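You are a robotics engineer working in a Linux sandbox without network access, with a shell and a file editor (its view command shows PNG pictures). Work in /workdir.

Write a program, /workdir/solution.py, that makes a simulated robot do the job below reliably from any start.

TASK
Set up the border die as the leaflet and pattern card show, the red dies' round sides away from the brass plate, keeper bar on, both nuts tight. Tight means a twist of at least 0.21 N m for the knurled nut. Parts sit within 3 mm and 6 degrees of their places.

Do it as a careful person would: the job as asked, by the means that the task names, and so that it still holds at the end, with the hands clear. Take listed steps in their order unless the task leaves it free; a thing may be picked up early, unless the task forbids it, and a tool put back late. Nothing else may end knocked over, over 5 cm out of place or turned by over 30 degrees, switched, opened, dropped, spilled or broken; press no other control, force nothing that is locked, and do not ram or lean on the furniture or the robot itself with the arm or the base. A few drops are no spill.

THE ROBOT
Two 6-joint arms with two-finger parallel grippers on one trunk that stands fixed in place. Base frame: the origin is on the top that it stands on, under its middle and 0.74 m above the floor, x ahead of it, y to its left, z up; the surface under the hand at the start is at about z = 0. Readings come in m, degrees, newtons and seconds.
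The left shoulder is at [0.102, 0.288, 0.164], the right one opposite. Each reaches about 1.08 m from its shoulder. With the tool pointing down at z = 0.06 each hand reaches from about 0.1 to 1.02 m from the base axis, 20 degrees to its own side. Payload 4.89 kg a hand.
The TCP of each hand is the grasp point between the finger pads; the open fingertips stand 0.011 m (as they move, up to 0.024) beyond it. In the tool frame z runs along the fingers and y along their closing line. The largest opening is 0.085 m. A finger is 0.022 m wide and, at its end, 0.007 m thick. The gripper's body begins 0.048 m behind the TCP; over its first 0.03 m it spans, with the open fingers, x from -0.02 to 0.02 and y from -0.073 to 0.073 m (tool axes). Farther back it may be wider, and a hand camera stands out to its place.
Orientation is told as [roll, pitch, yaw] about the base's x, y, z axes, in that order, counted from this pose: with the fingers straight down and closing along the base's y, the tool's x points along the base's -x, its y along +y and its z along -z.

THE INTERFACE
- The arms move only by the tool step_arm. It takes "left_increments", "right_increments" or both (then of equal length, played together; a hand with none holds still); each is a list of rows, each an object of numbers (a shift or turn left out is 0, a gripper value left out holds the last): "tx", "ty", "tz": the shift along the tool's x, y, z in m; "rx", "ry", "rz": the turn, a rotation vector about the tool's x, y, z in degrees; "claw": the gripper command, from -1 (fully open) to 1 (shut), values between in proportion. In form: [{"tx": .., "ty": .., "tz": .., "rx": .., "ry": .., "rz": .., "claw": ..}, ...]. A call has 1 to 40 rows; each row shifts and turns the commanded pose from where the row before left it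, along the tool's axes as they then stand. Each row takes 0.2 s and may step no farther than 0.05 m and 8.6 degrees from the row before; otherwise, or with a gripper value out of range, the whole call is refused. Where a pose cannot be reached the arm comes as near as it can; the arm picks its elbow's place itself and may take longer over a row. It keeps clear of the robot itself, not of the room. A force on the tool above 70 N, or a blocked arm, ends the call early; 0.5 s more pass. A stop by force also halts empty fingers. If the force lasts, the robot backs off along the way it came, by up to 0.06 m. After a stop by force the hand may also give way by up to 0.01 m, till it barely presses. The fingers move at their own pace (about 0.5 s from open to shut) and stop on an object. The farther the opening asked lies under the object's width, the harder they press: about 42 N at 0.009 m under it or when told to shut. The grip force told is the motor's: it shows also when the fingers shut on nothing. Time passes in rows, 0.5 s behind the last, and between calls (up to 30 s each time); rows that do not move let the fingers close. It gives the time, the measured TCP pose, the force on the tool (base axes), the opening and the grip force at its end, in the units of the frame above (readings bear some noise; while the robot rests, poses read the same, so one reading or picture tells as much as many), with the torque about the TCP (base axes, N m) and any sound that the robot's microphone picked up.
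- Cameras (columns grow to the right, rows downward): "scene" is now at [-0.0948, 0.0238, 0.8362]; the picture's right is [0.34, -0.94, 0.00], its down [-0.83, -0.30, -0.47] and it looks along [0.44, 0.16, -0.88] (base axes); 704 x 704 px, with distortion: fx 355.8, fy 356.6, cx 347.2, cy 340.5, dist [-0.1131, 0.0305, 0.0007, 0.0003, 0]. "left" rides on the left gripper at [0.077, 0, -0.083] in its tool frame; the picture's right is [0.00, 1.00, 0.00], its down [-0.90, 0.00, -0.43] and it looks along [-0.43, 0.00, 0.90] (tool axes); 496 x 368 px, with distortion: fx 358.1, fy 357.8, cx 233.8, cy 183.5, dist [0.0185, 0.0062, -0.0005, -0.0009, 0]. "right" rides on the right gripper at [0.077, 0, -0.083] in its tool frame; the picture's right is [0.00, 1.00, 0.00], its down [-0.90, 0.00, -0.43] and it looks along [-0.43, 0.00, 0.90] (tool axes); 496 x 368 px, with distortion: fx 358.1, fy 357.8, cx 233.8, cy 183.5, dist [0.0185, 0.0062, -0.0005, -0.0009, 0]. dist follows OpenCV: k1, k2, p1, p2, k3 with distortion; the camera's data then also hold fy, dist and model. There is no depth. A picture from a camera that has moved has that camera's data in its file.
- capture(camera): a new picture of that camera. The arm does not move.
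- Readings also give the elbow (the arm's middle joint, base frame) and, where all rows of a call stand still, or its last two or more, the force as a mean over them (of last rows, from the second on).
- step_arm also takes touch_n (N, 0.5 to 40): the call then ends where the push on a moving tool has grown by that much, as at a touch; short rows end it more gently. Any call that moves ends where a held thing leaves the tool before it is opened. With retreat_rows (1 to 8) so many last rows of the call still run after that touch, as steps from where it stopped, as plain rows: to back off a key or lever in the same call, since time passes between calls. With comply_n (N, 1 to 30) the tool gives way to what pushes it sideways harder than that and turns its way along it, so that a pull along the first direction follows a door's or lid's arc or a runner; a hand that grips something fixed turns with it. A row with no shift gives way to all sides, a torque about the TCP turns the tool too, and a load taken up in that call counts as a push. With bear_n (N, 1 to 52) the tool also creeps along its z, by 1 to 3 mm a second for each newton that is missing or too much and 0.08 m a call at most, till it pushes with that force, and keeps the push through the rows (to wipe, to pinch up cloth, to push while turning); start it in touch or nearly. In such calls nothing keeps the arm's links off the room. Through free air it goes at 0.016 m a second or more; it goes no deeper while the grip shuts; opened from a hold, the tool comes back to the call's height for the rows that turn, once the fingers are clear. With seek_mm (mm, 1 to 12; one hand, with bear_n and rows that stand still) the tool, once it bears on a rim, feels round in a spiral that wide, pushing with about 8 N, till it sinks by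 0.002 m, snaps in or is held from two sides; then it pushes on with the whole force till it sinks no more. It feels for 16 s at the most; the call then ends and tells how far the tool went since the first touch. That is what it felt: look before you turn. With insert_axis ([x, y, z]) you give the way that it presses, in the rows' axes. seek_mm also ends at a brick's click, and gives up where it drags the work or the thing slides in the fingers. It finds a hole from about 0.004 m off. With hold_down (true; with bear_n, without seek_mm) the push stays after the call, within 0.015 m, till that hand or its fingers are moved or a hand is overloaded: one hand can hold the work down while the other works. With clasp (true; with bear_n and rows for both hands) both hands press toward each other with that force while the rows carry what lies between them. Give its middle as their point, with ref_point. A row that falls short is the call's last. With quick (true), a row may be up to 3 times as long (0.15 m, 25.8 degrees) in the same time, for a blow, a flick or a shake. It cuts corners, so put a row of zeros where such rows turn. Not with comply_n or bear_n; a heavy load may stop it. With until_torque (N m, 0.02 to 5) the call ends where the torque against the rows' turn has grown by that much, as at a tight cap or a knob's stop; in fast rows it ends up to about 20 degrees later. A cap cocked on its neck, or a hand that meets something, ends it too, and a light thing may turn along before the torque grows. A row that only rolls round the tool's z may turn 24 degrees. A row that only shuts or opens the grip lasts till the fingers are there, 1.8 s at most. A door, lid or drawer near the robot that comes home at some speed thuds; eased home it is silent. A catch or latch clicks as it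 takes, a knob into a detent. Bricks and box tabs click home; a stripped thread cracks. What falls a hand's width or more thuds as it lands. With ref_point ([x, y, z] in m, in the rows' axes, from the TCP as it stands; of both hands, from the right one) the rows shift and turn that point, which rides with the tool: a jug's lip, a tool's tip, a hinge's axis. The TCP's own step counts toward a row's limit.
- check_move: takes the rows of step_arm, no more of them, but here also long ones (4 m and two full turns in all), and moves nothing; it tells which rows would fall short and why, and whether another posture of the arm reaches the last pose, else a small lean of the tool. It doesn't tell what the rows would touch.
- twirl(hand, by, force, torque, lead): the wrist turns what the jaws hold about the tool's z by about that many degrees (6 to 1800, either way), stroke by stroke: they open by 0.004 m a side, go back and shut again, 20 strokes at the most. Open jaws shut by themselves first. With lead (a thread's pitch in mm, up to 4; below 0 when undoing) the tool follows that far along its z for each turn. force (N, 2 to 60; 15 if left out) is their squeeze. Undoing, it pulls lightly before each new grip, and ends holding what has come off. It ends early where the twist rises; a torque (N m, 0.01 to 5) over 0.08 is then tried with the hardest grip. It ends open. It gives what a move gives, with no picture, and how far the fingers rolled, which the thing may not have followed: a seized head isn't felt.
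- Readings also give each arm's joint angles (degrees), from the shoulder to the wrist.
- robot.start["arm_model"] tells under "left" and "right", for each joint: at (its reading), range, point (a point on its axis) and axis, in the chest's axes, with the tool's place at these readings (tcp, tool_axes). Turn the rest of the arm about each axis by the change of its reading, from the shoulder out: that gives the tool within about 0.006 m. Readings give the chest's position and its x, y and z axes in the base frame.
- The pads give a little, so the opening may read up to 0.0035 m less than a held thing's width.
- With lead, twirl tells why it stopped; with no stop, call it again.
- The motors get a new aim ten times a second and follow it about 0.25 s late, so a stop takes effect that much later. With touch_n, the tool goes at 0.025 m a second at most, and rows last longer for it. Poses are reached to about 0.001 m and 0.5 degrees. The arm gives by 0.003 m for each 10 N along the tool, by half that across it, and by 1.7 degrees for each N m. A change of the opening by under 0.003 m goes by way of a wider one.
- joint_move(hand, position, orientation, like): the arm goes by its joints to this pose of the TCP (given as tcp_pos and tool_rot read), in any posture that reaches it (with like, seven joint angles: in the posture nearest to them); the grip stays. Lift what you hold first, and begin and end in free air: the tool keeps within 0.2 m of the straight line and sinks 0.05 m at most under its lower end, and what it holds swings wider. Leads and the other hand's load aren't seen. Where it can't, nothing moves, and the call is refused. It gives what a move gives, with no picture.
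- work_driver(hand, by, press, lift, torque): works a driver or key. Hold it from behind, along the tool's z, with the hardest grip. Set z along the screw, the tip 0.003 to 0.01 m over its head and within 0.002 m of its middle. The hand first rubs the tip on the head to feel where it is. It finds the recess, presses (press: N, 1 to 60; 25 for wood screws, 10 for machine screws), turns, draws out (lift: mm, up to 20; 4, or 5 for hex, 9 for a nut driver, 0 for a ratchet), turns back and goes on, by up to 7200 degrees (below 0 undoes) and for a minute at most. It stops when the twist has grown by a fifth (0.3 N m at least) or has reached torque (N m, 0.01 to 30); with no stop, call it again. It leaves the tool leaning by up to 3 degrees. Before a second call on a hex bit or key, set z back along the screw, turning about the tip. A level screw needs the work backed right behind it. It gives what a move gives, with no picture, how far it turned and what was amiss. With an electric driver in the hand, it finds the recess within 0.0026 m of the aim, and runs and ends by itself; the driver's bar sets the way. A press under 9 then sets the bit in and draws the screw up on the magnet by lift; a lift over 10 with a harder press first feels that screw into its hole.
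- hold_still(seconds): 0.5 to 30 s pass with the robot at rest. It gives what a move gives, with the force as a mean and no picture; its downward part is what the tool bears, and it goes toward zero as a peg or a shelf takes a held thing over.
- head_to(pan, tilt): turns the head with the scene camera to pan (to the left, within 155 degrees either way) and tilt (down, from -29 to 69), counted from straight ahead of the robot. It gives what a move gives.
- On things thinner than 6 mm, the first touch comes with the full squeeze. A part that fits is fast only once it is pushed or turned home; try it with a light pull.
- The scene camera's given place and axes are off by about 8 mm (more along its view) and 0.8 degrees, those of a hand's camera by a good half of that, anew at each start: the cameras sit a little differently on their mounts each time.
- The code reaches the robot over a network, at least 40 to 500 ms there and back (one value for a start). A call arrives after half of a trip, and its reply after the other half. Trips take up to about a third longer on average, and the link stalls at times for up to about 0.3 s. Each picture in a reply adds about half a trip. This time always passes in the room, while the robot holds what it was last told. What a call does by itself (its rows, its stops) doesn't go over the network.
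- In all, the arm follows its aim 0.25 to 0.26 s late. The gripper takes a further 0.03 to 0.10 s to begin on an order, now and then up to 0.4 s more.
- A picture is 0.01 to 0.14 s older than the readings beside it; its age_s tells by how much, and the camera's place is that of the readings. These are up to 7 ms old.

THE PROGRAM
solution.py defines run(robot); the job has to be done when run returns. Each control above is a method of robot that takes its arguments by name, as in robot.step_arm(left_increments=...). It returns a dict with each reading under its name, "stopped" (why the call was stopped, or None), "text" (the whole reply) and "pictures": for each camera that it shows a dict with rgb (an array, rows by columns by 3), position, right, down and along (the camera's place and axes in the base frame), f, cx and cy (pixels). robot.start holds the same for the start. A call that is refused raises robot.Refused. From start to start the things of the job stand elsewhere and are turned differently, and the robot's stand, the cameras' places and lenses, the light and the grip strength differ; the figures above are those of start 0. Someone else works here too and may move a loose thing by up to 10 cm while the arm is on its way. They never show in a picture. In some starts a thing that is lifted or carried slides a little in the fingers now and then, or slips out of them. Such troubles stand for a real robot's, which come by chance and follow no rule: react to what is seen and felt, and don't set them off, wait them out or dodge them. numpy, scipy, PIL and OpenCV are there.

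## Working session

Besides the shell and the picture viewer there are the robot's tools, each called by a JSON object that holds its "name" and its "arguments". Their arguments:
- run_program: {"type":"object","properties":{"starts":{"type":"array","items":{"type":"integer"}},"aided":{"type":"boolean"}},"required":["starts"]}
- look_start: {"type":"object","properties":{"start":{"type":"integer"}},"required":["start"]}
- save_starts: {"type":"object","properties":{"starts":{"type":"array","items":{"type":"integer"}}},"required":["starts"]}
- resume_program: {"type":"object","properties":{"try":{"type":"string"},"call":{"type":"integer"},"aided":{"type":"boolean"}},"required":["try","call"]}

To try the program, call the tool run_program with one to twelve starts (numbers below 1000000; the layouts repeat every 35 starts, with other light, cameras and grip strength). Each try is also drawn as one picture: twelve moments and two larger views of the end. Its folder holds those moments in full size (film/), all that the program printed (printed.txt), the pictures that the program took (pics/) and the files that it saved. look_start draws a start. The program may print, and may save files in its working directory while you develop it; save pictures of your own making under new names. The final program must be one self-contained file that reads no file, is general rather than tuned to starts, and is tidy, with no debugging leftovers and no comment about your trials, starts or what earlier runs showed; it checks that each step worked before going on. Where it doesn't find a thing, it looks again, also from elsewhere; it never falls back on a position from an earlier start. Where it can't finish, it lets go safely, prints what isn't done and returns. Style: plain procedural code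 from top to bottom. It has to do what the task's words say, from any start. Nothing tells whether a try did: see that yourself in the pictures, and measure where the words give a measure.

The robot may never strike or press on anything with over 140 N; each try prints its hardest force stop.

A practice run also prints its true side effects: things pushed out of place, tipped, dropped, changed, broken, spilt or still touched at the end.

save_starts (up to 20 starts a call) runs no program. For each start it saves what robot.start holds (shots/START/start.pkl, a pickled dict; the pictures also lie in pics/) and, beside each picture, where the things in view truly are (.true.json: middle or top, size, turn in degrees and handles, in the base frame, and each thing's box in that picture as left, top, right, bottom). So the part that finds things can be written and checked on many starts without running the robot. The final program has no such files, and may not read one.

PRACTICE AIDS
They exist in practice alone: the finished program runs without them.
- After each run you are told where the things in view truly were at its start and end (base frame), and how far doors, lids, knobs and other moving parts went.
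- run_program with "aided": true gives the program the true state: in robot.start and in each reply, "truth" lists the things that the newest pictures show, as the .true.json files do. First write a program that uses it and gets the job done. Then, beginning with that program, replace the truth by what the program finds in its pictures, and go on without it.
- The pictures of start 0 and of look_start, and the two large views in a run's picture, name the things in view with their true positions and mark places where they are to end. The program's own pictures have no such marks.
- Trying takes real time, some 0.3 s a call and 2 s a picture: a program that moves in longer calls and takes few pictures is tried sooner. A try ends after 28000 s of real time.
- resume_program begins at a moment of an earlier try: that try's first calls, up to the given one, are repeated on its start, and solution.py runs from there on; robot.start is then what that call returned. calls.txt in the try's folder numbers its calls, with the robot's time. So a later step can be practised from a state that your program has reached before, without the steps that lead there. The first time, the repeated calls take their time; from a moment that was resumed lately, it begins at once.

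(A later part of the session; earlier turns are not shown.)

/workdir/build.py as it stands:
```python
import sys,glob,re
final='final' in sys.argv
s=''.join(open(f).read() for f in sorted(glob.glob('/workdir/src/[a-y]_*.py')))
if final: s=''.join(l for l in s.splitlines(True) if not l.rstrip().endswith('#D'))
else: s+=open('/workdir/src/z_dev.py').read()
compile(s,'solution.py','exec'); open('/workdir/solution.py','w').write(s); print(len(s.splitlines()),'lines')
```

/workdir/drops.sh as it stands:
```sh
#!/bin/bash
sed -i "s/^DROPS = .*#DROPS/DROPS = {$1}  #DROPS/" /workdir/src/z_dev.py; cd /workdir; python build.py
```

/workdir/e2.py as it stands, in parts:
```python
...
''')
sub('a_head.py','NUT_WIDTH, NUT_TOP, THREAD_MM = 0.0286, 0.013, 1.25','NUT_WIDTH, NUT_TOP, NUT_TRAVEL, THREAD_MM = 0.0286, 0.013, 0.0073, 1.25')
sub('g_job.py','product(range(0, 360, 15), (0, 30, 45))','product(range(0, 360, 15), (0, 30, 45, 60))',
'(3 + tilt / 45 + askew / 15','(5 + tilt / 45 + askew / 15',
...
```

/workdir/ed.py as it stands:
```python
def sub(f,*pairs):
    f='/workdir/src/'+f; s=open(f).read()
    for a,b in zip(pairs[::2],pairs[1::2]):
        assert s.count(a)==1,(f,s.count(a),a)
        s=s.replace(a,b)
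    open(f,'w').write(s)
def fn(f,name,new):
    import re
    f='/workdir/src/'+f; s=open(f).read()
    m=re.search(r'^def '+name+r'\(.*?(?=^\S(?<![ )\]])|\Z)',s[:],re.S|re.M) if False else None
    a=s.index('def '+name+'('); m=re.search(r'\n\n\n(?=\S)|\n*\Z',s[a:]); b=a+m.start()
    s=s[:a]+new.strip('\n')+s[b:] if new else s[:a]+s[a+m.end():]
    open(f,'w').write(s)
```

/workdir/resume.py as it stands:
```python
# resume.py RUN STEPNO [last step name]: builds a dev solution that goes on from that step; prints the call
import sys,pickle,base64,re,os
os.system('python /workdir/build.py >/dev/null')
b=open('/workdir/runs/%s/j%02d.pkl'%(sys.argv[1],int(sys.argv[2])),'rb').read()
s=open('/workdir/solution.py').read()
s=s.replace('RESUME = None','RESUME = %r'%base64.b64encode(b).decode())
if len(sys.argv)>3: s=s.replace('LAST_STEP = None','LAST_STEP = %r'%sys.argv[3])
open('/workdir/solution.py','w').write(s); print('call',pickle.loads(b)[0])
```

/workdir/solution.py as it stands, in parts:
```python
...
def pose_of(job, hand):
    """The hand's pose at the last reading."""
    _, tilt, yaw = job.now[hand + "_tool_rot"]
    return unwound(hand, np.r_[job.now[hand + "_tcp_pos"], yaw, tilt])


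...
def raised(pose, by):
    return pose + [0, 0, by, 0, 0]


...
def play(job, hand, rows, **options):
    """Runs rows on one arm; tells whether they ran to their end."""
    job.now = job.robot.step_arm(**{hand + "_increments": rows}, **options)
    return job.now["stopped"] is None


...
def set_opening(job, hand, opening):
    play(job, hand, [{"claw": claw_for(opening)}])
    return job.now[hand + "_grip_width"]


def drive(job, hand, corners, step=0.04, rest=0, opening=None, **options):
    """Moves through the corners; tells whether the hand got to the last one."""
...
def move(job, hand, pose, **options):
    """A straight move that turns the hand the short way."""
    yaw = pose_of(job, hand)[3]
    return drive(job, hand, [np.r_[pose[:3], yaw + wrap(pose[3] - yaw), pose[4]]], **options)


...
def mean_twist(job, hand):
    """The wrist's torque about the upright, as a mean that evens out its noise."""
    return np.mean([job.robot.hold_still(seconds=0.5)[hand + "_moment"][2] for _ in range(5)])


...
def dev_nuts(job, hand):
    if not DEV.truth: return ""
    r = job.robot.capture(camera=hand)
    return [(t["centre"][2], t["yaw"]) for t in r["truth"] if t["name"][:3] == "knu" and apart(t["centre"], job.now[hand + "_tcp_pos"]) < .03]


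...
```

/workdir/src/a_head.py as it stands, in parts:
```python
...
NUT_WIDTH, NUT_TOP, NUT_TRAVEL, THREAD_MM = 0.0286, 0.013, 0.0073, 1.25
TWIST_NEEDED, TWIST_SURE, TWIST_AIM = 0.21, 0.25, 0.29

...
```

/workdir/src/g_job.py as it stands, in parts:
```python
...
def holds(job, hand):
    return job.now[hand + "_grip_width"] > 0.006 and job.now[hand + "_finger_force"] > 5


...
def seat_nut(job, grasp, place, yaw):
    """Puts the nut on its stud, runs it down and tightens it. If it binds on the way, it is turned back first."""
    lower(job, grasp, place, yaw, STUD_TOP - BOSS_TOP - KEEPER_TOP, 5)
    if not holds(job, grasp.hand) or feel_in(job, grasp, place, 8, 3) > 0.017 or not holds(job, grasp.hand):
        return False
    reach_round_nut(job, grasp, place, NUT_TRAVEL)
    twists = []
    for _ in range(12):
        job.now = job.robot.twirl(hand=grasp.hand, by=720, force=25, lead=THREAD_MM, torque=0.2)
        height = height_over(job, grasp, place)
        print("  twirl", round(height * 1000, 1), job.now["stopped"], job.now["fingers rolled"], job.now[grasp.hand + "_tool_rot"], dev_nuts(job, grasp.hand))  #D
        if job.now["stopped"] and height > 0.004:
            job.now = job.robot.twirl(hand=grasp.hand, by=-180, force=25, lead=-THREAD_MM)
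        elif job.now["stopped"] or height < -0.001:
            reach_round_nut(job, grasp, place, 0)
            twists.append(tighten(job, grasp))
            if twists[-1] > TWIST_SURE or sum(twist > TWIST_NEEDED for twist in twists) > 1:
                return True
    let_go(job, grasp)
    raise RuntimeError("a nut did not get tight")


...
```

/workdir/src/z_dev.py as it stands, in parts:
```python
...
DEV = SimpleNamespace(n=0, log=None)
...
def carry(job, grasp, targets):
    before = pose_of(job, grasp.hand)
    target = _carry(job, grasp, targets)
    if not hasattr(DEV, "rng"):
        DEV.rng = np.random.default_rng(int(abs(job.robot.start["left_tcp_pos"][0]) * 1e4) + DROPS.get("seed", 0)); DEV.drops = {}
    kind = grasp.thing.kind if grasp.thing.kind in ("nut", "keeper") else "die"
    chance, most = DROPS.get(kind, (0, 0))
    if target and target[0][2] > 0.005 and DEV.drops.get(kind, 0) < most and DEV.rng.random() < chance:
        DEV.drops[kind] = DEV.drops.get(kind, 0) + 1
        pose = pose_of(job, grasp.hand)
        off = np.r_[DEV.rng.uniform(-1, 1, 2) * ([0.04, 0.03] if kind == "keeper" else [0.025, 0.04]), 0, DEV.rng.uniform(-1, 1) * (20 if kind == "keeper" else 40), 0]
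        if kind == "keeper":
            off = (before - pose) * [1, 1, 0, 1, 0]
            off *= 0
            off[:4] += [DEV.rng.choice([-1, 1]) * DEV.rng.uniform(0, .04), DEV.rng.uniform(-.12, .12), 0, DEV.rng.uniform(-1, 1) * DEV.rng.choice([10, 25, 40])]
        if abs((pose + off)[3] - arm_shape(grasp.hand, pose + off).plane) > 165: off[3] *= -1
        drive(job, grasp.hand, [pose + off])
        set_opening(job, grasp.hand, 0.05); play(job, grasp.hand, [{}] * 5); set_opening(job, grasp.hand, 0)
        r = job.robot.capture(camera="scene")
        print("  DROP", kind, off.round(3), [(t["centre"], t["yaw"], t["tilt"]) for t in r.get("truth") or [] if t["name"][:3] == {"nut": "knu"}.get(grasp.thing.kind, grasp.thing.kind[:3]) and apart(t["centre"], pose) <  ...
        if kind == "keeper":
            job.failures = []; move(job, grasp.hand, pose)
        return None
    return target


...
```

{"name": "run_program", "arguments": {"starts": [67,68,95,100,70,71,72,73]}}

```text
start 67: the program ran to its end; ended at 1239 s after 742 calls; force stops 0; side effects: none; picture: runs/035_start67/film.png
truly, at the start (base frame, m): red scale die middle [0.436, 0.321, 0.025], turned -48.0 degrees; yellow dot die middle [0.397, -0.082, 0.025], turned -60.0 degrees; red scale die middle [0.304, -0.28, 0.025], turned -32.0 degrees; blue ring die middle [0.396, 0.241, 0.025], turned -52.0 degrees; green star die middle [0.308, 0.336, 0.025], turned -56.0 degrees; blue ring die middle [0.214, -0.188, 0.025], turned 135.0 degrees; red scale die middle [0.456, 0.032, 0.025], turned 40.0 degrees; red scale die middle [0.164, -0.292, 0.025], turned -146.0 degrees; keeper bar middle [0.209, 0.102, 0.005], turned -79.0 degrees; knurled nut middle [0.08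, 0.252, 0.007], turned -79.0 degrees; knurled nut middle [0.427, -0.188, 0.007], turned 155.0 degrees; die leaflet middle [0.611, 0.111, 0.133], turned -89.0 degrees; pattern card middle [0.563, -0.289, 0.05], turned -90.0 degrees; white line die middle [0.32, -0.22, 0.025], turned -96.0 degrees
truly, at the end (base frame, m): red scale die middle [0.325, 0.046, 0.035], turned -90.0 degrees; yellow dot die middle [0.325, 0.181, 0.035], turned 0.0 degrees; red scale die middle [0.325, 0.208, 0.035], turned -90.0 degrees; blue ring die middle [0.325, 0.127, 0.035], turned 0.0 degrees; green star die middle [0.325, 0.1, 0.035], turned 0.0 degrees; blue ring die middle [0.325, 0.073, 0.035], turned -180.0 degrees; red scale die middle [0.325, 0.154, 0.035], turned -90.0 degrees; yellow dot die middle [0.325, 0.019, 0.035], turned -180.0 degrees; red scale die middle [0.325, -0.008, 0.035], turned -90.0 degrees; keeper bar middle [0.324, 0.1, 0.039], turned -90.0 degrees; knurled nut middle [0.325, 0.252, 0.051], turned -42.0 degrees; knurled nut middle [0.325, -0.052, 0.051], turned 121.0 degrees
calls 742 cpu 76 []

start 68: the program ran to its end; ended at 1756 s after 1393 calls; force stops 0; side effects: none; picture: runs/035_start68/film.png
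truly, at the start (base frame, m): red scale die middle [0.427, 0.003, 0.025], turned 136.0 degrees; red scale die middle [0.09, -0.232, 0.025], turned -80.0 degrees; blue ring die middle [0.125, 0.087, 0.025], turned -172.0 degrees; green star die middle [0.381, 0.065, 0.025], turned -168.0 degrees; blue ring die middle [0.147, -0.226, 0.025], turned -43.0 degrees; red scale die middle [0.388, -0.62, 0.025], turned 144.0 degrees; yellow dot die middle [0.2, -0.015, 0.025], turned 178.0 degrees; red scale die middle [0.401, -0.331, 0.025], turned -47.0 degrees; keeper bar middle [0.22, -0.278, 0.005], turned -84.0 degrees; knurled nut middle [0.389, 0.203, 0.007], turned -52.0 degrees; knurled nut middle [0.262, -0.489, 0.007], turned 55.0 degrees; die leaflet middle [0.629, -0.155, 0.133], turned -87.0 degrees; white line die middle [0.255, 0.12, 0.025], turned 7.0 degrees; pattern card middle [0.527, -0.664, 0.05], turned -84.0 degrees; white line die middle [0.32, -0.52, 0.025], turned -96.0 degrees
truly, at the end (base frame, m): red scale die middle [0.325, -0.254, 0.035], turned -90.0 degrees; yellow dot die middle [0.325, -0.281, 0.035], turned -90.0 degrees; red scale die middle [0.325, -0.092, 0.035], turned -90.0 degrees; blue ring die middle [0.325, -0.227, 0.035], turned 180.0 degrees; green star die middle [0.325, -0.2, 0.035], turned -180.0 degrees; blue ring die middle [0.325, -0.173, 0.035], turned -180.0 degrees; red scale die middle [0.325, -0.308, 0.035], turned -90.0 degrees; yellow dot die middle [0.325, -0.119, 0.035], turned 180.0 degrees; red scale die middle [0.325, -0.146, 0.035], turned -90.0 degrees; keeper bar middle [0.325, -0.2, 0.039], turned -90.0 degrees; knurled nut middle [0.325, -0.352, 0.051], turned -61.0 degrees; knurled nut middle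 [0.325, -0.048, 0.051], turned 45.0 degrees
calls 1393 cpu 80 []

start 95: the program ran to its end; ended at 1481 s after 726 calls; force stops 0; side effects: none; picture: runs/035_start95/film.png
truly, at the start (base frame, m): yellow dot die middle [0.409, -0.199, 0.025], turned -124.0 degrees; red scale die middle [0.151, -0.191, 0.025], turned -27.0 degrees; blue ring die middle [0.276, 0.339, 0.025], turned 167.0 degrees; green star die middle [0.41, 0.373, 0.025], turned -34.0 degrees; blue ring die middle [0.42, -0.284, 0.025], turned -2.0 degrees; red scale die middle [0.175, -0.357, 0.025], turned 70.0 degrees; yellow dot die middle [0.259, 0.188, 0.025], turned -72.0 degrees; red scale die middle [0.245, -0.175, 0.025], turned -168.0 degrees; keeper bar middle [0.148, 0.048, 0.005], turned 110.0 degrees; knurled nut middle [0.443, 0.117, 0.007], turned 80.0 degrees; die leaflet middle [0.613, 0.177, 0.133], turned -85.0 degrees; white line die middle [0.32, -0.22, 0.025], turned -96.0 degrees
truly, at the end (base frame, m): red scale die middle [0.325, 0.208, 0.035], turned -91.0 degrees; yellow dot die middle [0.325, 0.019, 0.035], turned -90.0 degrees; red scale die middle [0.325, 0.046, 0.035], turned -90.0 degrees; blue ring die middle [0.325, 0.127, 0.035], turned -90.0 degrees; green star die middle [0.325, 0.1, 0.035], turned -90.0 degrees; blue ring die middle [0.325, 0.073, 0.035], turned -90.0 degrees; red scale die middle [0.325, -0.008, 0.035], turned -90.0 degrees; yellow dot die middle [0.325, 0.181, 0.035], turned 0.0 degrees; red scale die middle [0.325, 0.154, 0.035], turned -90.0 degrees; keeper bar middle [0.324, 0.1, 0.039], turned 90.0 degrees; knurled nut middle [0.325, -0.052, 0.051], turned -178.0 degrees; knurled nut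 middle [0.325, 0.252, 0.051], turned 77.0 degrees
calls 726 cpu 84 []

start 100: the program ran to its end; ended at 1721 s after 1208 calls; force stops 0; side effects: none; picture: runs/035_start100/film.png
truly, at the start (base frame, m): red scale die middle [0.293, -0.018, 0.025], turned 36.0 degrees; yellow dot die middle [0.441, -0.309, 0.025], turned -78.0 degrees; blue ring die middle [0.102, 0.107, 0.025], turned -36.0 degrees; green star die middle [0.263, 0.079, 0.025], turned 108.0 degrees; blue ring die middle [0.144, -0.165, 0.025], turned 30.0 degrees; red scale die middle [0.464, -0.27, 0.025], turned 82.0 degrees; yellow dot die middle [0.354, 0.195, 0.025], turned 83.0 degrees; keeper bar middle [0.225, -0.216, 0.005], turned -95.0 degrees; knurled nut middle [0.066, -0.184, 0.007], turned 31.0 degrees; knurled nut middle [0.4, -0.398, 0.007], turned 51.0 degrees; pattern card middle [0.587, -0.596, 0.05], turned -100.0 degrees; die leaflet middle [0.628, -0.183, 0.133], turned -80.0 degrees; white line die middle [0.255, 0.12, 0.025], turned 7.0 degrees
truly, at the end (base frame, m): red scale die middle [0.325, -0.254, 0.035], turned -90.0 degrees; yellow dot die middle [0.325, -0.119, 0.035], turned -90.0 degrees; red scale die middle [0.325, -0.308, 0.035], turned -90.0 degrees; blue ring die middle [0.325, -0.227, 0.035], turned -90.0 degrees; green star die middle [0.325, -0.2, 0.035], turned 90.0 degrees; blue ring die middle [0.325, -0.173, 0.035], turned 0.0 degrees; red scale die middle [0.325, -0.146, 0.035], turned -90.0 degrees; yellow dot die middle [0.325, -0.281, 0.035], turned 0.0 degrees; red scale die middle [0.325, -0.092, 0.035], turned -90.0 degrees; keeper bar middle [0.325, -0.2, 0.039], turned -90.0 degrees; knurled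 nut middle [0.325, -0.352, 0.051], turned 0.0 degrees; knurled nut middle [0.325, -0.048, 0.051], turned 28.0 degrees
calls 1208 cpu 80 []

start 70: the program ran to its end; ended at 1048 s after 626 calls; force stops 0; side effects: none; picture: runs/035_start70/film.png
truly, at the start (base frame, m): red scale die middle [0.1, 0.058, 0.025], turned 103.0 degrees; yellow dot die middle [0.462, -0.008, 0.025], turned -42.0 degrees; red scale die middle [0.235, 0.213, 0.025], turned -81.0 degrees; blue ring die middle [0.341, 0.046, 0.025], turned 18.0 degrees; blue ring die middle [0.41, 0.133, 0.025], turned 100.0 degrees; red scale die middle [0.204, -0.138, 0.025], turned -9.0 degrees; yellow dot die middle [0.322, 0.405, 0.025], turned -94.0 degrees; red scale die middle [0.23, -0.184, 0.025], turned -171.0 degrees; keeper bar middle [0.185, 0.259, 0.005], turned 91.0 degrees; knurled nut middle [0.335, 0.455, 0.007], turned 136.0 degrees; knurled nut middle [0.244, -0.247, 0.007], turned -17.0 degrees; die leaflet middle [0.584, 0.248, 0.133], turned -80.0 degrees; pattern card middle [0.495, -0.268, 0.05], turned -97.0 degrees; white line die middle [0.27, -0.17, 0.025], turned -96.0 degrees
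truly, at the end (base frame, m): red scale die middle [0.275, 0.096, 0.035], turned -90.0 degrees; yellow dot die middle [0.275, 0.231, 0.035], turned 0.0 degrees; red scale die middle [0.275, 0.204, 0.035], turned -90.0 degrees; blue ring die middle [0.275, 0.177, 0.035], turned 0.0 degrees; green star die middle [0.275, 0.15, 0.035], turned 180.0 degrees; blue ring die middle [0.275, 0.123, 0.035], turned 180.0 degrees; red scale die middle [0.275, 0.258, 0.035], turned -90.0 degrees; yellow dot die middle [0.275, 0.069, 0.035], turned -90.0 degrees; red scale die middle [0.275, 0.042, 0.035], turned -91.0 degrees; keeper bar middle [0.274, 0.149, 0.039], turned 90.0 degrees; knurled nut middle [0.275, 0.302, 0.051], turned 117.0 degrees; knurled nut middle [0.275, -0.002, 0.051], turned -45.0 degrees
calls 626 cpu 66 []

start 71: the program ran to its end; ended at 1195 s after 680 calls; force stops 0; side effects: none; picture: runs/035_start71/film.png
truly, at the start (base frame, m): red scale die middle [0.396, 0.064, 0.025], turned -57.0 degrees; yellow dot die middle [0.473, -0.252, 0.025], turned -148.0 degrees; red scale die middle [0.169, -0.047, 0.025], turned -114.0 degrees; blue ring die middle [0.206, 0.073, 0.025], turned -8.0 degrees; green star die middle [0.068, 0.07, 0.025], turned -56.0 degrees; blue ring die middle [0.347, -0.274, 0.025], turned -144.0 degrees; red scale die middle [0.15, -0.246, 0.025], turned 163.0 degrees; yellow dot die middle [0.11, 0.127, 0.025], turned 28.0 degrees; red scale die middle [0.279, -0.425, 0.025], turned 151.0 degrees; keeper bar middle [0.461, -0.05, 0.005], turned -84.0 degrees; knurled nut middle [0.409, 0.197, 0.007], turned 113.0 degrees; knurled nut middle [0.228, -0.172, 0.007], turned -139.0 degrees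; die leaflet middle [0.634, 0.05, 0.133], turned -88.0 degrees; white line die middle [0.32, -0.32, 0.025], turned -96.0 degrees; pattern card middle [0.48, -0.475, 0.05], turned -100.0 degrees; white line die middle [0.255, 0.32, 0.025], turned 7.0 degrees
truly, at the end (base frame, m): red scale die middle [0.325, 0.054, 0.035], turned -90.0 degrees; yellow dot die middle [0.325, -0.081, 0.035], turned -90.0 degrees; red scale die middle [0.325, -0.054, 0.035], turned -90.0 degrees; blue ring die middle [0.325, 0.027, 0.035], turned 0.0 degrees; green star die middle [0.325, 0.0, 0.035], turned -180.0 degrees; blue ring die middle [0.325, -0.027, 0.035], turned -90.0 degrees; red scale die middle [0.325, 0.108, 0.035], turned -90.0 degrees; yellow dot die middle [0.325, 0.081, 0.035], turned 0.0 degrees; red scale die middle [0.325, -0.108, 0.035], turned -90.0 degrees; keeper bar middle [0.325, 0.001, 0.039], turned -90.0 degrees; knurled nut middle [0.325, -0.152, 0.051], turned 106.0 degrees; knurled nut middle [0.325, 0.152, 0.051], turned -156.0 degrees
calls 680 cpu 69 []

start 72: the program ran to its end; ended at 1407 s after 889 calls; force stops 0; side effects: none; picture: runs/035_start72/film.png
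truly, at the start (base frame, m): red scale die middle [0.31, 0.296, 0.025], turned -74.0 degrees; yellow dot die middle [0.433, -0.141, 0.025], turned -23.0 degrees; red scale die middle [0.401, -0.05, 0.025], turned -20.0 degrees; blue ring die middle [0.381, 0.327, 0.025], turned 25.0 degrees; green star die middle [0.25, 0.449, 0.025], turned 82.0 degrees; blue ring die middle [0.491, -0.304, 0.025], turned -123.0 degrees; red scale die middle [0.267, -0.149, 0.025], turned -176.0 degrees; red scale die middle [0.382, -0.387, 0.025], turned 136.0 degrees; keeper bar middle [0.197, 0.034, 0.005], turned -91.0 degrees; knurled nut middle [0.206, 0.277, 0.007], turned -154.0 degrees; knurled nut middle [0.192, -0.208, 0.007], turned -1.0 degrees; die leaflet middle [0.601, 0.143, 0.133], turned -96.0 degrees; white line die middle [0.32, -0.27, 0.025], turned -96.0 degrees; white line die middle [0.255, 0.37, 0.025], turned 7.0 degrees
truly, at the end (base frame, m): red scale die middle [0.325, 0.158, 0.035], turned -90.0 degrees; yellow dot die middle [0.325, 0.131, 0.035], turned -90.0 degrees; red scale die middle [0.325, 0.104, 0.035], turned -90.0 degrees; blue ring die middle [0.325, 0.077, 0.035], turned 90.0 degrees; green star die middle [0.325, 0.05, 0.035], turned -180.0 degrees; blue ring die middle [0.325, 0.023, 0.035], turned -180.0 degrees; red scale die middle [0.325, -0.004, 0.035], turned -90.0 degrees; yellow dot die middle [0.325, -0.031, 0.035], turned -90.0 degrees; red scale die middle [0.325, -0.058, 0.035], turned -90.0 degrees; keeper bar middle [0.325, 0.05, 0.039], turned -90.0 degrees; knurled nut middle [0.325, 0.202, 0.051], turned -144.0 degrees; knurled nut middle [0.325, -0.102, 0.051], turned -1.0 degrees
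calls 889 cpu 65 []

start 73: the program ran to its end; ended at 1622 s after 1089 calls; force stops 0; side effects: none; picture: runs/035_start73/film.png
truly, at the start (base frame, m): red scale die middle [0.111, 0.044, 0.025], turned -50.0 degrees; yellow dot die middle [0.319, -0.323, 0.025], turned -156.0 degrees; red scale die middle [0.395, -0.243, 0.025], turned 106.0 degrees; blue ring die middle [0.389, 0.282, 0.025], turned -40.0 degrees; green star die middle [0.263, 0.142, 0.025], turned -22.0 degrees; blue ring die middle [0.321, -0.416, 0.025], turned -42.0 degrees; red scale die middle [0.399, -0.076, 0.025], turned -50.0 degrees; yellow dot die middle [0.426, 0.063, 0.025], turned -170.0 degrees; red scale die middle [0.408, -0.298, 0.025], turned -48.0 degrees; keeper bar middle [0.225, -0.074, 0.005], turned -87.0 degrees; knurled nut middle [0.227, 0.363, 0.007], turned -135.0 degrees; knurled nut middle [0.155, -0.044, 0.007], turned 152.0 degrees; die leaflet middle [0.612, -0.067, 0.133], turned -86.0 degrees; white line die middle [0.255, 0.27, 0.025], turned 7.0 degrees; white line die middle [0.32, -0.37, 0.025], turned -96.0 degrees; pattern card middle [0.585, -0.484, 0.05], turned -101.0 degrees
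truly, at the end (base frame, m): red scale die middle [0.325, 0.058, 0.035], turned -90.0 degrees; yellow dot die middle [0.325, -0.131, 0.035], turned 180.0 degrees; red scale die middle [0.325, -0.104, 0.035], turned -90.0 degrees; blue ring die middle [0.325, -0.023, 0.035], turned -90.0 degrees; green star die middle [0.325, -0.05, 0.035], turned -90.0 degrees; blue ring die middle [0.325, -0.077, 0.035], turned -90.0 degrees; red scale die middle [0.325, 0.004, 0.035], turned -90.0 degrees; yellow dot die middle [0.325, 0.031, 0.035], turned -180.0 degrees; red scale die middle [0.325, -0.158, 0.035], turned -91.0 degrees; keeper bar middle [0.325, -0.05, 0.039], turned -90.0 degrees; knurled nut middle [0.325, -0.202, 0.051], turned 177.0 degrees; knurled nut middle [0.325, 0.102, 0.051], turned 134.0 degrees
calls 1089 cpu 66 []
```

```bash
cd /workdir && python st.py 035 | cut -c1-200; grep -l "press of base\|leant\|blocked" runs/035*/log.txt
```

```text
##### 035_start100 grip ['19.9'] holderq ['0.75', '0.71'] plans 44 took 17 felt 4
== blue die for pocket 4 119.9
  felt 9.2 ): it sank and bears again, or is held from two sides; the com
  felt 9.5 ): it sank and bears again, or is held from two sides; the com
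  slid [-0.9  0.   9.1]
== red die for pocket 7 317.8
   measured red [ 0.2502 -0.0066  0.0099] -157.8 up 0.0 q 0.64
   arc [ 0.03  0.   -0.03 -0.01]
   measured red [ 0.2496 -0.0065  0.0099] -158.6 up 0.0 q 0.54
== red die for pocket 9 477.7
search red
== first nut 632.2
  tighten 0.004 0.23 steps 54 20.0 0.03 
  !! call 673 the twist at the wrist rose to the torque asked for
  tighten 0.014 0.22 steps 54 19.8 0.03 
== second nut 1177.9
  !! call 847 stopped in row 8 (right hand): the arm was blocked (arm near the robot's body); the commanded pose is now the measur
  !! call 915 the twist at the wrist rose to the torque asked for
  tighten 0.01 0.21 steps 54 19.6 0.0276 
  !! call 1070 the twist at the wrist rose to the torque asked for
  tighten 0.004 0.216 steps 54 19.7 0.0281 
##### 035_start67 grip ['32.0'] holderq ['0.72', '0.61'] plans 52 took 18 felt 3
== yellow die for pocket 8 237.4
   measured yellow [0.4274 0.227  0.0098] -136.4 up 0.0 q 0.65
   measured yellow [0.4275 0.2268 0.0098] -136.8 up 0.0 q 0.67
   measured yellow [0.4403 0.22   0.0098] -91.6 up 0.0 q 0.61
   measured yellow [0.4405 0.2205 0.0098] -91.6 up 0.0 q 0.57
== first nut 624.6
  !! call 550 the twist at the wrist rose to the torque asked for
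  tighten -0.006 0.33 steps 15 32.2 0.0278 
== second nut 916.5
  !! call 638 the twist at the wrist rose to the torque asked for
  tighten -0.02 0.326 steps 23 32.0 0.0278 
##### 035_start68 grip ['21.6'] holderq ['0.71', '0.75'] plans 65 took 17 felt 3
== yellow die for pocket 8 280.1
search yellow
== first nut 640.9
  !! call 721 the twist at the wrist rose to the torque asked for
  tighten 0.01 0.228 steps 54 21.7 0.0289 
  !! call 878 the twist at the wrist rose to the torque asked for
  tighten 0.016 0.24 steps 54 21.7 0.0292 
== second nut 1189.6
  !! call 1057 the twist at the wrist rose to the torque asked for
  tighten -0.014 0.25 steps 54 21.2 0.0294 
  !! call 1222 the twist at the wrist rose to the torque asked for
  tighten -0.006 0.25 steps 54 21.5 0.0299 
##### 035_start70 grip ['32.3'] holderq ['0.65', '0.69'] plans 40 took 14 felt 2
== first nut 492.3
  !! call 439 the twist at the wrist rose to the torque asked for
  tighten 0.012 0.356 steps 9 32.0 0.0279 
== second nut 744.6
  !! call 525 the twist at the wrist rose to the torque asked for
  tighten -0.008 0.326 steps 22 32.0 0.0285 
##### 035_start71 grip ['26.6'] holderq ['0.7 ', '0.68'] plans 41 took 15 felt 3
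== first nut 591.2
  !! call 463 the twist at the wrist rose to the torque asked for
  tighten -0.028 0.3 steps 12 27.0 0.0281 
== second nut 859.0
  !! call 555 the twist at the wrist rose to the torque asked for
  tighten -0.002 0.316 steps 31 26.8 0.0278 
##### 035_start72 grip ['23.5'] holderq ['0.53', '0.66'] plans 40 took 14 felt 2
== red die for pocket 7 403.3
   measured red [ 0.2662 -0.1487 -0.0001] -174.8 up 1.0 q 0.39
== first nut 558.2
  !! call 406 stopped in row 8 (left hand): the arm was blocked (arm near the other arm); the commanded pose is now the measured o
  !! call 447 the twist at the wrist rose to the torque asked for
  tighten -0.012 0.258 steps 54 22.8 0.0291 
== second nut 982.0
  !! call 696 the twist at the wrist rose to the torque asked for
  tighten -0.008 0.278 steps 54 23.3 0.0295 
##### 035_start73 grip ['23.2'] holderq ['0.75', '0.62'] plans 35 took 13 felt 2
== red die for pocket 1 348.1
   arc [0.29 0.26 0.15 0.47]
== first nut 491.6
  !! call 399 the twist at the wrist rose to the torque asked for
  tighten 0.006 0.222 steps 54 23.3 0.0299 
  !! call 574 the twist at the wrist rose to the torque asked for
  tighten -0.008 0.284 steps 54 22.9 0.0298 
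== second nut 1068.5
  !! call 768 the twist at the wrist rose to the torque asked for
  tighten 0.006 0.246 steps 54 22.8 0.0294 
  !! call 938 the twist at the wrist rose to the torque asked for
  tighten -0.006 0.272 steps 54 22.7 0.0287 
##### 035_start95 grip ['29.2'] holderq ['0.72', '0.7 '] plans 56 took 20 felt 3
== blue die for pocket 4 154.8
   measured blue [0.2767 0.3585 0.0098] 62.5 up 0.0 q 0.47
   measured blue [0.2771 0.3589 0.0099] 64.0 up 0.0 q 0.56
   measured blue [0.4396 0.2612 0.0098] -89.7 up 0.0 q 0.55
   measured blue [0.4398 0.2618 0.0098] -89.7 up 0.0 q 0.62
   measured blue [0.3925 0.3408 0.0098] -108.9 up 0.0 q 0.52
   measured blue [0.3925 0.3419 0.0098] -108.7 up 0.0 q 0.6
   measured blue [0.4122 0.2838 0.0098] -71.4 up 0.0 q 0.69
   measured blue [0.4122 0.2844 0.0098] -71.6 up 0.0 q 0.6
== red die for pocket 3 551.2
  slid [ 0.  -0.  11.9]
== red die for pocket 1 696.0
  slid [-1.5 -0.  11.9]
== first nut 869.3
  !! call 551 the twist at the wrist rose to the torque asked for
  tighten 0.016 0.292 steps 1 29.1 0.0283 
== second nut 1105.7
search nut
  !! call 645 the twist at the wrist rose to the torque asked for
  tighten 0.004 0.322 steps 18 29.3 0.0281 
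runs/035_start100/log.txt
runs/035_start72/log.txt
```

```bash
cd /workdir && python - <<'E'
import re,numpy as np
for st in (100,68,73):
    L=open('runs/035_start%d/log.txt'%st).read().splitlines()
    seq=[];cur=None
    for l in L:
        m=re.match(r'(\d+) (\w+) (\w+) t=(\S+) (\[.*?\]) (\[.*?\]) F(\[.*?\]) M(\[.*?\]) w=(\S+) g=(\S+)',l)
        if not m: continue
        if m[2]=='twirl': cur=[];seq.append(cur); continue
        if cur is not None and m[2]=='step_arm' and "increments': 1}" in l and float(m[10])>10: cur.append((eval(m[8])[2],float(m[9]),eval(m[7])))
    for c in seq:
        if len(c)>40:
            c=c[:56]; a=np.array([x[0] for x in c]); print(st,'Mz by 5:',[round(a[i:i+5].mean(),2) for i in range(0,55,5)],'w',[c[i][1] for i in range(0,55,8)], 'F',np.round(np.mean([x[2] for x in c[20:]],0),1))
E
grep -B2 -A3 "^847 " runs/035_start100/log.txt | cut -c1-330;  grep -B2 -A2 "^406 " runs/035_start72/log.txt | cut -c1-330
```

```text
100 Mz by 5: [np.float64(0.04), np.float64(-0.02), np.float64(0.11), np.float64(0.24), np.float64(0.3), np.float64(0.25), np.float64(0.14), np.float64(0.04), np.float64(0.06), np.float64(0.3), np.float64(0.18)] w [0.0298, 0.0281, 0.0275, 0.0287, 0.03, 0.0289, 0.029] F [0.  0.1 0.4]
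100 Mz by 5: [np.float64(0.26), np.float64(0.24), np.float64(0.12), np.float64(0.02), np.float64(0.06), np.float64(0.29), np.float64(0.19), np.float64(0.07), np.float64(-0.02), np.float64(0.25), np.float64(0.22)] w [0.0281, 0.0297, 0.0296, 0.0281, 0.0299, 0.0295, 0.0282] F [0.2 0.2 0.2]
100 Mz by 5: [np.float64(-0.04), np.float64(0.23), np.float64(0.26), np.float64(0.17), np.float64(0.05), np.float64(-0.02), np.float64(0.2), np.float64(0.28), np.float64(0.16), np.float64(0.06), np.float64(-0.05)] w [0.029, 0.0281, 0.0295, 0.0294, 0.0279, 0.0298, 0.0298] F [-1.1 -1.2  1. ]
100 Mz by 5: [np.float64(0.04), np.float64(-0.09), np.float64(0.25), np.float64(0.25), np.float64(0.1), np.float64(0.03), np.float64(0.04), np.float64(0.29), np.float64(0.22), np.float64(0.09), np.float64(-0.01)] w [0.0299, 0.0284, 0.0293, 0.03, 0.0281, 0.0297, 0.0304] F [0.3 1.6 0.3]
68 Mz by 5: [np.float64(0.0), np.float64(-0.01), np.float64(0.34), np.float64(0.31), np.float64(0.21), np.float64(0.06), np.float64(-0.05), np.float64(0.25), np.float64(0.25), np.float64(0.17), np.float64(0.02)] w [0.0301, 0.0281, 0.0286, 0.0301, 0.0288, 0.0283, 0.03] F [ 0.9 -1.7  0.3]
68 Mz by 5: [np.float64(0.13), np.float64(0.04), np.float64(0.0), np.float64(0.32), np.float64(0.21), np.float64(0.1), np.float64(-0.02), np.float64(0.15), np.float64(0.28), np.float64(0.17), np.float64(0.07)] w [0.03, 0.0295, 0.0281, 0.0299, 0.0292, 0.0286, 0.0298] F [0.2 0.2 0.2]
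68 Mz by 5: [np.float64(0.07), np.float64(-0.01), np.float64(0.2), np.float64(0.37), np.float64(0.26), np.float64(0.14), np.float64(0.02), np.float64(0.04), np.float64(0.32), np.float64(0.21), np.float64(0.11)] w [0.0301, 0.0288, 0.0282, 0.0296, 0.0298, 0.028, 0.0302] F [0.3 0.1 0.6]
68 Mz by 5: [np.float64(0.18), np.float64(0.11), np.float64(-0.0), np.float64(0.12), np.float64(0.29), np.float64(0.21), np.float64(0.08), np.float64(-0.02), np.float64(0.29), np.float64(0.26), np.float64(0.13)] w [0.0292, 0.0299, 0.0279, 0.0292, 0.0297, 0.0279, 0.0295] F [0.8 0.2 0.3]
73 Mz by 5: [np.float64(0.14), np.float64(0.06), np.float64(-0.07), np.float64(0.33), np.float64(0.32), np.float64(0.21), np.float64(0.1), np.float64(0.01), np.float64(0.15), np.float64(0.3), np.float64(0.18)] w [0.0295, 0.0297, 0.0274, 0.0295, 0.0301, 0.0279, 0.0291] F [-0.3 -0.2  0. ]
73 Mz by 5: [np.float64(0.27), np.float64(0.2), np.float64(0.05), np.float64(-0.08), np.float64(0.25), np.float64(0.26), np.float64(0.17), np.float64(0.02), np.float64(-0.01), np.float64(0.33), np.float64(0.19)] w [0.0286, 0.0298, 0.029, 0.0281, 0.0302, 0.0288, 0.029] F [-0.4  0.8  0.3]
73 Mz by 5: [np.float64(0.28), np.float64(0.27), np.float64(0.16), np.float64(0.08), np.float64(-0.05), np.float64(0.33), np.float64(0.26), np.float64(0.14), np.float64(0.04), np.float64(0.04), np.float64(0.35)] w [0.0278, 0.0292, 0.03, 0.028, 0.0295, 0.03, 0.0279] F [ 0.1 -0.3  0.3]
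73 Mz by 5: [np.float64(-0.04), np.float64(0.31), np.float64(0.24), np.float64(0.13), np.float64(0.01), np.float64(0.08), np.float64(0.3), np.float64(0.19), np.float64(0.05), np.float64(-0.08), np.float64(0.3)] w [0.0293, 0.0285, 0.0301, 0.0288, 0.0288, 0.0302, 0.0283] F [ 0.1 -0.9 -0.1]
844 step_arm right t=1176.3 [0.3257, -0.0479, 0.0701] [0.0, 0.3, -12.5] F[0.2, 0.4, -0.1] M[0.01, -0.03, 0.03] w=0.0399 g=0.0 {'right_increments': 1} None | 
845 step_arm right t=1177.9 [0.328, -0.0495, 0.1551] [0.0, 0.3, -12.5] F[0.3, 0.5, 0.3] M[0.0, -0.01, 0.01] w=0.0399 g=0.1 {'right_increments': 5} None | 
847 step_arm right t=1180.6 [0.1261, -0.1827, 0.1379] [0.6, 27.0, -14.6] F[-0.4, -0.5, 0.2] M[-0.06, -0.01, -0.02] w=0.0852 g=0.0 {'right_increments': 10} stopped in row 8 (right hand): the arm was blocked (arm near the robot's body); the commanded pose is now the measured one | ops so far: 1
stopped in row 8 (right hand): the arm was blocked (arm near the robot's body); the commanded pose is now the measured one
848 check right hand would fall short: row 1, 2, 3 (row 1: the arm would meet the robot's body; short by 0.004 m and 1.0 degrees; another po
849 check right hand would fall short: row 3, 4, 5 (row 3: the arm would meet the robot's body; short by 0.007 m and 0.0 degrees; another po
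402 step_arm right t=556.3 [0.3247, 0.0508, 0.0595] [-0.1, 0.0, 89.9] F[0.1, -0.7, -0.5] M[0.01, 0.05, -0.01] w=0.0473 g=0.0 {'right_increments': 1} None | 
403 step_arm right t=558.2 [0.3258, 0.0475, 0.209] [0.4, 0.0, 89.9] F[0.7, 0.0, 0.8] M[0.01, -0.02, 0.0] w=0.0473 g=0.0 {'right_increments': 6} None | 
406 step_arm right t=561.8 [0.2172, 0.258, 0.1447] [-0.2, 0.4, 89.9] F[-0.2, 0.2, 0.8] M[-0.01, 0.01, -0.02] w=0.0853 g=0.1 {'right_increments': 10} stopped in row 8 (left hand): the arm was blocked (arm near the other arm); the commanded pose is now the measured one | ops so far: 1
stopped in row 8 (left hand): the arm was blocked (arm near the other arm); the commanded pose is now the measured one
407 check right hand would fall short: row 1, 2, 3 (row 1: the arm would meet the other arm; short by 0.004 m and 0.0 degrees; another postu
```

```bash
cd /workdir && cat > v/exp_nut.py <<'E'


_tighten = tighten


def tighten(job, grasp):
    hand = grasp.hand
    print("before", dev_nuts(job, hand))
    zero = mean_twist(job, hand); set_opening(job, hand, 0); R = []
    for i in range(50):
        play(job, hand, [{"rz": 2}]); R.append(round(job.now[hand + "_moment"][2] - zero, 2))
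        if i % 10 == 9: print(R[-10:], dev_nuts(job, hand))
    set_opening(job, hand, 0.038); print("open", dev_nuts(job, hand))
    p = pose_of(job, hand); p[3] += 100
    drive(job, hand, [p, raised(p, 0.02)]); set_opening(job, hand, 0.013)
    move(job, hand, raised(p, 0.005), step=0.003, touch_n=5); print(pose_of(job, hand).round(4), job.now[hand + "_grip_width"])
    zero = mean_twist(job, hand)
    play(job, hand, [{}] * 5, bear_n=45, hold_down=True)
    for i in range(16):
        play(job, hand, [{"rz": 0.5}] * (1 if i < 8 else 3), bear_n=45, hold_down=True); a = job.now[hand + "_moment"][2] - zero
        print(i, job.now[hand + "_tool_rot"], job.now[hand + "_ft_force"], round(a, 2), round(mean_twist(job, hand) - zero, 3), job.now[hand + "_grip_width"], dev_nuts(job, hand))
    move(job, hand, raised(p, 0.05))
    raise RuntimeError("enough")
E
python resume.py 035_start100 10; cat v/exp_nut.py >> solution.py
```

```text
call 482
```

{"name": "resume_program", "arguments": {"try": "035_start100", "call": 482, "aided": true}}

```text
start 100: the program ran to its end; ended at 1025 s after 229 calls; force stops 2, the hardest at 70 N; side effects: none; picture: runs/036_start100/film.png
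truly, at the start (base frame, m): red scale die middle [0.293, -0.018, 0.025], turned 36.0 degrees; yellow dot die middle [0.441, -0.309, 0.025], turned -78.0 degrees; blue ring die middle [0.102, 0.107, 0.025], turned -36.0 degrees; green star die middle [0.263, 0.079, 0.025], turned 108.0 degrees; blue ring die middle [0.144, -0.165, 0.025], turned 30.0 degrees; red scale die middle [0.464, -0.27, 0.025], turned 82.0 degrees; yellow dot die middle [0.354, 0.195, 0.025], turned 83.0 degrees; keeper bar middle [0.225, -0.216, 0.005], turned -95.0 degrees; knurled nut middle [0.066, -0.184, 0.007], turned 31.0 degrees; knurled nut middle [0.4, -0.398, 0.007], turned 51.0 degrees; pattern card middle [0.587, -0.596, 0.05], turned -100.0 degrees; die leaflet middle [0.628, -0.183, 0.133], turned -80.0 degrees; white line die middle [0.255, 0.12, 0.025], turned 7.0 degrees
truly, at the end (base frame, m): red scale die middle [0.325, -0.254, 0.035], turned -90.0 degrees; yellow dot die middle [0.325, -0.119, 0.035], turned -90.0 degrees; red scale die middle [0.325, -0.308, 0.035], turned -90.0 degrees; blue ring die middle [0.325, -0.227, 0.035], turned -90.0 degrees; green star die middle [0.325, -0.2, 0.035], turned 90.0 degrees; blue ring die middle [0.325, -0.173, 0.035], turned 0.0 degrees; red scale die middle [0.325, -0.146, 0.035], turned -90.0 degrees; yellow dot die middle [0.325, -0.281, 0.035], turned 0.0 degrees; red scale die middle [0.325, -0.092, 0.035], turned -90.0 degrees; keeper bar middle [0.325, -0.2, 0.039], turned -90.0 degrees; knurled nut middle [0.066, -0.184, 0.007], turned 31.0 degrees; knurled nut middle [0.325, -0.048, 0.051], turned 31.0 degrees
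calls 229 cpu 2 ['Stopped: enough. Not done: first nut, second nut\n']
```

```bash
cd /workdir && grep -A40 "twirl" runs/036*/dev.txt | cut -c1-150 | head -40
```

```text
  twirl 3.6 None 720.0 [0.1, 0.2, -82.8] [(0.056, 55.0)]
  twirl 0.2 None 720.0 [0.5, 0.2, -83.0] [(0.053, 56.0)]
  twirl -0.9 None 720.0 [0.6, 0.5, -83.2] [(0.051, 60.0)]
  !! call 34 the twist at the wrist rose to the torque asked for
  twirl -1.7 the twist at the wrist rose to the torque asked for 11.0 [-0.5, -0.6, 65.2] [(0.051, 42.0)]
before [(0.051, 42.0)]
[0.22, 0.18, 0.22, 0.13, 0.1, 0.09, 0.1, 0.04, 0.05, 0.05] [(0.051, 42.0)]
[-0.03, 0.0, -0.04, -0.15, -0.08, -0.07, 0.18, 0.33, 0.25, 0.34] [(0.051, 37.0)]
[0.38, 0.32, 0.26, 0.25, 0.2, 0.2, 0.27, 0.11, 0.16, 0.13] [(0.051, 37.0)]
[0.15, 0.08, 0.1, 0.05, 0.04, 0.02, 0.05, -0.03, -0.04, -0.18] [(0.051, 37.0)]
[-0.02, 0.23, 0.29, 0.32, 0.24, 0.33, 0.25, 0.23, 0.23, 0.16] [(0.051, 36.0)]
open [(0.051, 36.0)]
[ 0.3251 -0.048   0.0816 97.3     0.2   ] 0.0127
  !! call 114 stopped in row 5 (right hand): the force on the tool passed its limit at 70 N (the readings are from after the stop); the commanded pose
0 [0.2, 0.0, 97.0] [-2.2, -2.6, 15.8] 0.15 0.032 0.0132 [(0.051, 36.0)]
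1 [0.2, 0.1, 97.1] [-5.9, -8.5, 45.4] 0.29 0.274 0.0142 [(0.051, 35.0)]
2 [0.3, 0.1, 96.7] [-5.9, -8.8, 45.0] 0.42 0.36 0.0142 [(0.051, 35.0)]
3 [0.4, 0.1, 96.2] [-5.5, -8.8, 45.6] 0.43 0.352 0.0142 [(0.051, 34.0)]
4 [0.3, 0.0, 95.5] [-5.6, -7.4, 44.9] 0.44 0.286 0.0139 [(0.051, 34.0)]
5 [0.4, 0.2, 94.9] [-5.4, -10.9, 43.5] 0.42 0.324 0.0144 [(0.051, 33.0)]
6 [0.3, 0.2, 94.6] [-5.4, -12.6, 47.3] 0.21 0.312 0.0139 [(0.051, 33.0)]
7 [0.5, 0.2, 94.0] [-4.9, -11.6, 45.9] 0.41 0.334 0.0145 [(0.051, 32.0)]
8 [0.4, 0.3, 92.5] [-5.2, -11.5, 43.7] 0.43 0.238 0.0137 [(0.051, 32.0)]
9 [0.3, 0.3, 91.0] [-5.1, -11.3, 44.0] 0.44 0.32 0.0136 [(0.051, 32.0)]
10 [0.4, 0.1, 89.5] [-4.9, -12.2, 44.4] 0.36 0.266 0.0136 [(0.051, 31.0)]
  !! call 192 stopped in row 3 (right hand): the force on the tool passed its limit at 70 N (the readings are from after the stop); the commanded pose
11 [0.1, 0.1, 87.8] [0.2, -0.4, 1.1] 0.04 -0.008 0.0125 [(0.051, 31.0)]
12 [0.0, 0.0, 86.9] [-5.0, -8.4, 40.7] 0.21 0.264 0.014 [(0.051, 31.0)]
13 [0.2, 0.0, 85.7] [-5.8, -7.5, 44.5] 0.34 0.338 0.0144 [(0.051, 31.0)]
14 [0.3, 0.0, 84.3] [-5.1, -7.7, 45.2] 0.44 0.35 0.0149 [(0.051, 31.0)]
  !! call 220 stopped in row 3 (right hand): the held thing left the tool; the commanded pose is now the measured one
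15 [0.1, 0.0, 82.3] [-3.1, -0.8, 5.9] 0.05 0.008 0.0133 [(0.051, 31.0)]
Traceback (most recent call last):
  File "solution.py", line 1613, in run
    fit_part(job, *step)
    ~~~~~~~~^^^^^^^^^^^^
  File "solution.py", line 1751, in fit_part
    _fit_part(job, name, *rest)
    ~~~~~~~~~^^^^^^^^^^^^^^^^^^
  File "solution.py", line 1586, in fit_part
```

```bash
cd /workdir && python - <<'E'
from ed import *
fn('g_job.py','mean_twist','')
fn('g_job.py','tighten','''
def tighten(job, grasp):
    """Turns the nut on in small steps with the hardest grip; gives the greatest twist that the wrist measured.

    The wrist's readings are noisy, so the twist counts as the mean of the last four.
    """
    hand, twists, greatest = grasp.hand, [0, 0, 0], 0
    zero = np.mean([job.robot.hold_still(seconds=0.5)[hand + "_moment"][2] for _ in range(8)])
    set_opening(job, hand, 0)
    while len(twists) < 58 and greatest < TWIST_AIM and play(job, hand, [{"rz": 2}]) and holds(job, hand):
        twists.append(job.now[hand + "_moment"][2] - zero)
        greatest = max(greatest, np.mean(twists[-4:]))
    print("  tighten", round(zero, 3), round(greatest, 3), "steps", len(twists) - 3, np.round(twists[-6:], 2), job.now[hand + "_finger_force"], job.now[hand + "_grip_width"], dev_nuts(job, hand))  #D
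    return greatest
''')
sub('g_job.py','''    twists = []
    for _ in range(12):''','''    for _ in range(12):''','''            twists.append(tighten(job, grasp))
            if twists[-1] > TWIST_SURE or sum(twist > TWIST_NEEDED for twist in twists) > 1:
''','''            if tighten(job, grasp) > TWIST_NEEDED + TWIST_MARGIN:
''')
sub('a_head.py','TWIST_NEEDED, TWIST_SURE, TWIST_AIM = 0.21, 0.25, 0.29','TWIST_NEEDED, TWIST_MARGIN, TWIST_AIM = 0.21, 0.04, 0.29')
E
python build.py; grep -n -A22 "^def seat_nut" src/g_job.py; grep "twirl" runs/035*/dev.txt | cut -d: -f2- | awk '{print $2,$3,$NF}' | head -0; grep -h "twirl" runs/035_start{67,68,71,95}/dev.txt | cut -c1-75
```

```text
1757 lines
577:def seat_nut(job, grasp, place, yaw):
578-    """Puts the nut on its stud, runs it down and tightens it. If it binds on the way, it is turned back first."""
579-    lower(job, grasp, place, yaw, STUD_TOP - BOSS_TOP - KEEPER_TOP, 5)
580-    if not holds(job, grasp.hand) or feel_in(job, grasp, place, 8, 3) > 0.017 or not holds(job, grasp.hand):
581-        return False
582-    reach_round_nut(job, grasp, place, NUT_TRAVEL)
583-    for _ in range(12):
584-        job.now = job.robot.twirl(hand=grasp.hand, by=720, force=25, lead=THREAD_MM, torque=0.2)
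585-        height = height_over(job, grasp, place)
586-        print("  twirl", round(height * 1000, 1), job.now["stopped"], job.now["fingers rolled"], job.now[grasp.hand + "_tool_rot"], dev_nuts(job, grasp.hand))  #D
587-        if job.now["stopped"] and height > 0.004:
588-            job.now = job.robot.twirl(hand=grasp.hand, by=-180, force=25, lead=-THREAD_MM)
589-        elif job.now["stopped"] or height < -0.001:
590-            reach_round_nut(job, grasp, place, 0)
591-            if tighten(job, grasp) > TWIST_NEEDED + TWIST_MARGIN:
592-                return True
593-    let_go(job, grasp)
594-    raise RuntimeError("a nut did not get tight")
595-
596-
597-def shows_seated(job, grasp, place):
598-    """Looks whether the part is on its seat; takes a red die out again if it faces the wrong way."""
599-    kind, pose = grasp.thing.kind, pose_of(job, grasp.hand)
  twirl 3.6 None 720.0 [0.3, -0.3, -127.6] 
  twirl 2.2 None 720.0 [-0.2, -0.5, -127.8] 
  twirl 0.4 None 720.0 [-1.1, -0.5, -128.3] 
  twirl 0.3 the twist at the wrist rose to the torque asked for 11.0 [0.6, 
  twirl 4.7 None 720.0 [-0.4, 0.3, -82.6] 
  twirl 1.9 None 720.0 [0.4, 1.2, -82.3] 
  twirl -0.6 None 720.0 [1.3, 0.8, -82.6] 
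  twirl -0.4 the twist at the wrist rose to the torque asked for 23.0 [-0.4
  twirl 5.2 None 720.0 [-0.5, -0.3, -82.7] 
  twirl 3.7 None 720.0 [-0.9, -0.1, -82.7] 
  twirl 1.0 None 720.0 [-0.8, 0.0, -82.7] 
  twirl 1.0 the twist at the wrist rose to the torque asked for 11.0 [0.8, 
  twirl -0.8 the twist at the wrist rose to the torque asked for 2.0 [-0.3,
  twirl 5.3 None 720.0 [-0.5, 0.2, 178.6] 
  twirl 4.0 None 720.0 [-0.2, 1.0, 178.9] 
  twirl 2.1 None 720.0 [0.0, 1.1, 178.7] 
  twirl 2.8 the twist at the wrist rose to the torque asked for 11.0 [0.8, 
  twirl 0.1 the twist at the wrist rose to the torque asked for 11.0 [0.0, 
  twirl 5.4 None 720.0 [-0.3, 0.1, -67.6] 
  twirl 3.1 None 720.0 [-0.2, 0.5, -67.6] 
  twirl 0.7 None 720.0 [0.2, 0.7, -67.6] 
  twirl 2.0 the twist at the wrist rose to the torque asked for 2.0 [0.1, -
  twirl 4.6 None 720.0 [0.1, 0.3, -173.2] 
  twirl 2.7 None 720.0 [0.6, 0.1, -173.5] 
  twirl 1.1 the twist at the wrist rose to the torque asked for 686.0 [0.5,
  twirl 4.2 None 720.0 [0.3, 0.6, -127.7] 
  twirl 1.2 None 720.0 [0.5, -0.3, -128.0] 
  twirl -0.1 None 720.0 [0.1, -0.4, -128.2] 
  twirl -0.6 the twist at the wrist rose to the torque asked for 37.0 [-0.2
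  twirl 4.4 None 720.0 [-0.7, 0.3, -166.6] 
  twirl 2.0 None 720.0 [-0.1, 0.7, -166.7] 
  twirl -0.7 None 720.0 [0.8, 1.0, -167.0] 
  twirl -0.7 the twist at the wrist rose to the torque asked for 11.0 [-0.1
```

```bash
cd /workdir && python - <<'E'
from ed import *
sub('z_dev.py','DEV.rng.uniform(0, .04), DEV.rng.uniform(-.12, .12), 0, DEV.rng.uniform(-1, 1) * DEV.rng.choice([10, 25, 40])]','DEV.rng.uniform(0, .03), DEV.rng.uniform(-.04, .04), 0, DEV.rng.uniform(-1, 1) * DEV.rng.choice([1, 5, 20])]')
E
./drops.sh '"die": (0.3, 3), "nut": (0.6, 2), "keeper": (0.7, 1), "seed": 5'
```

```text
1757 lines
```

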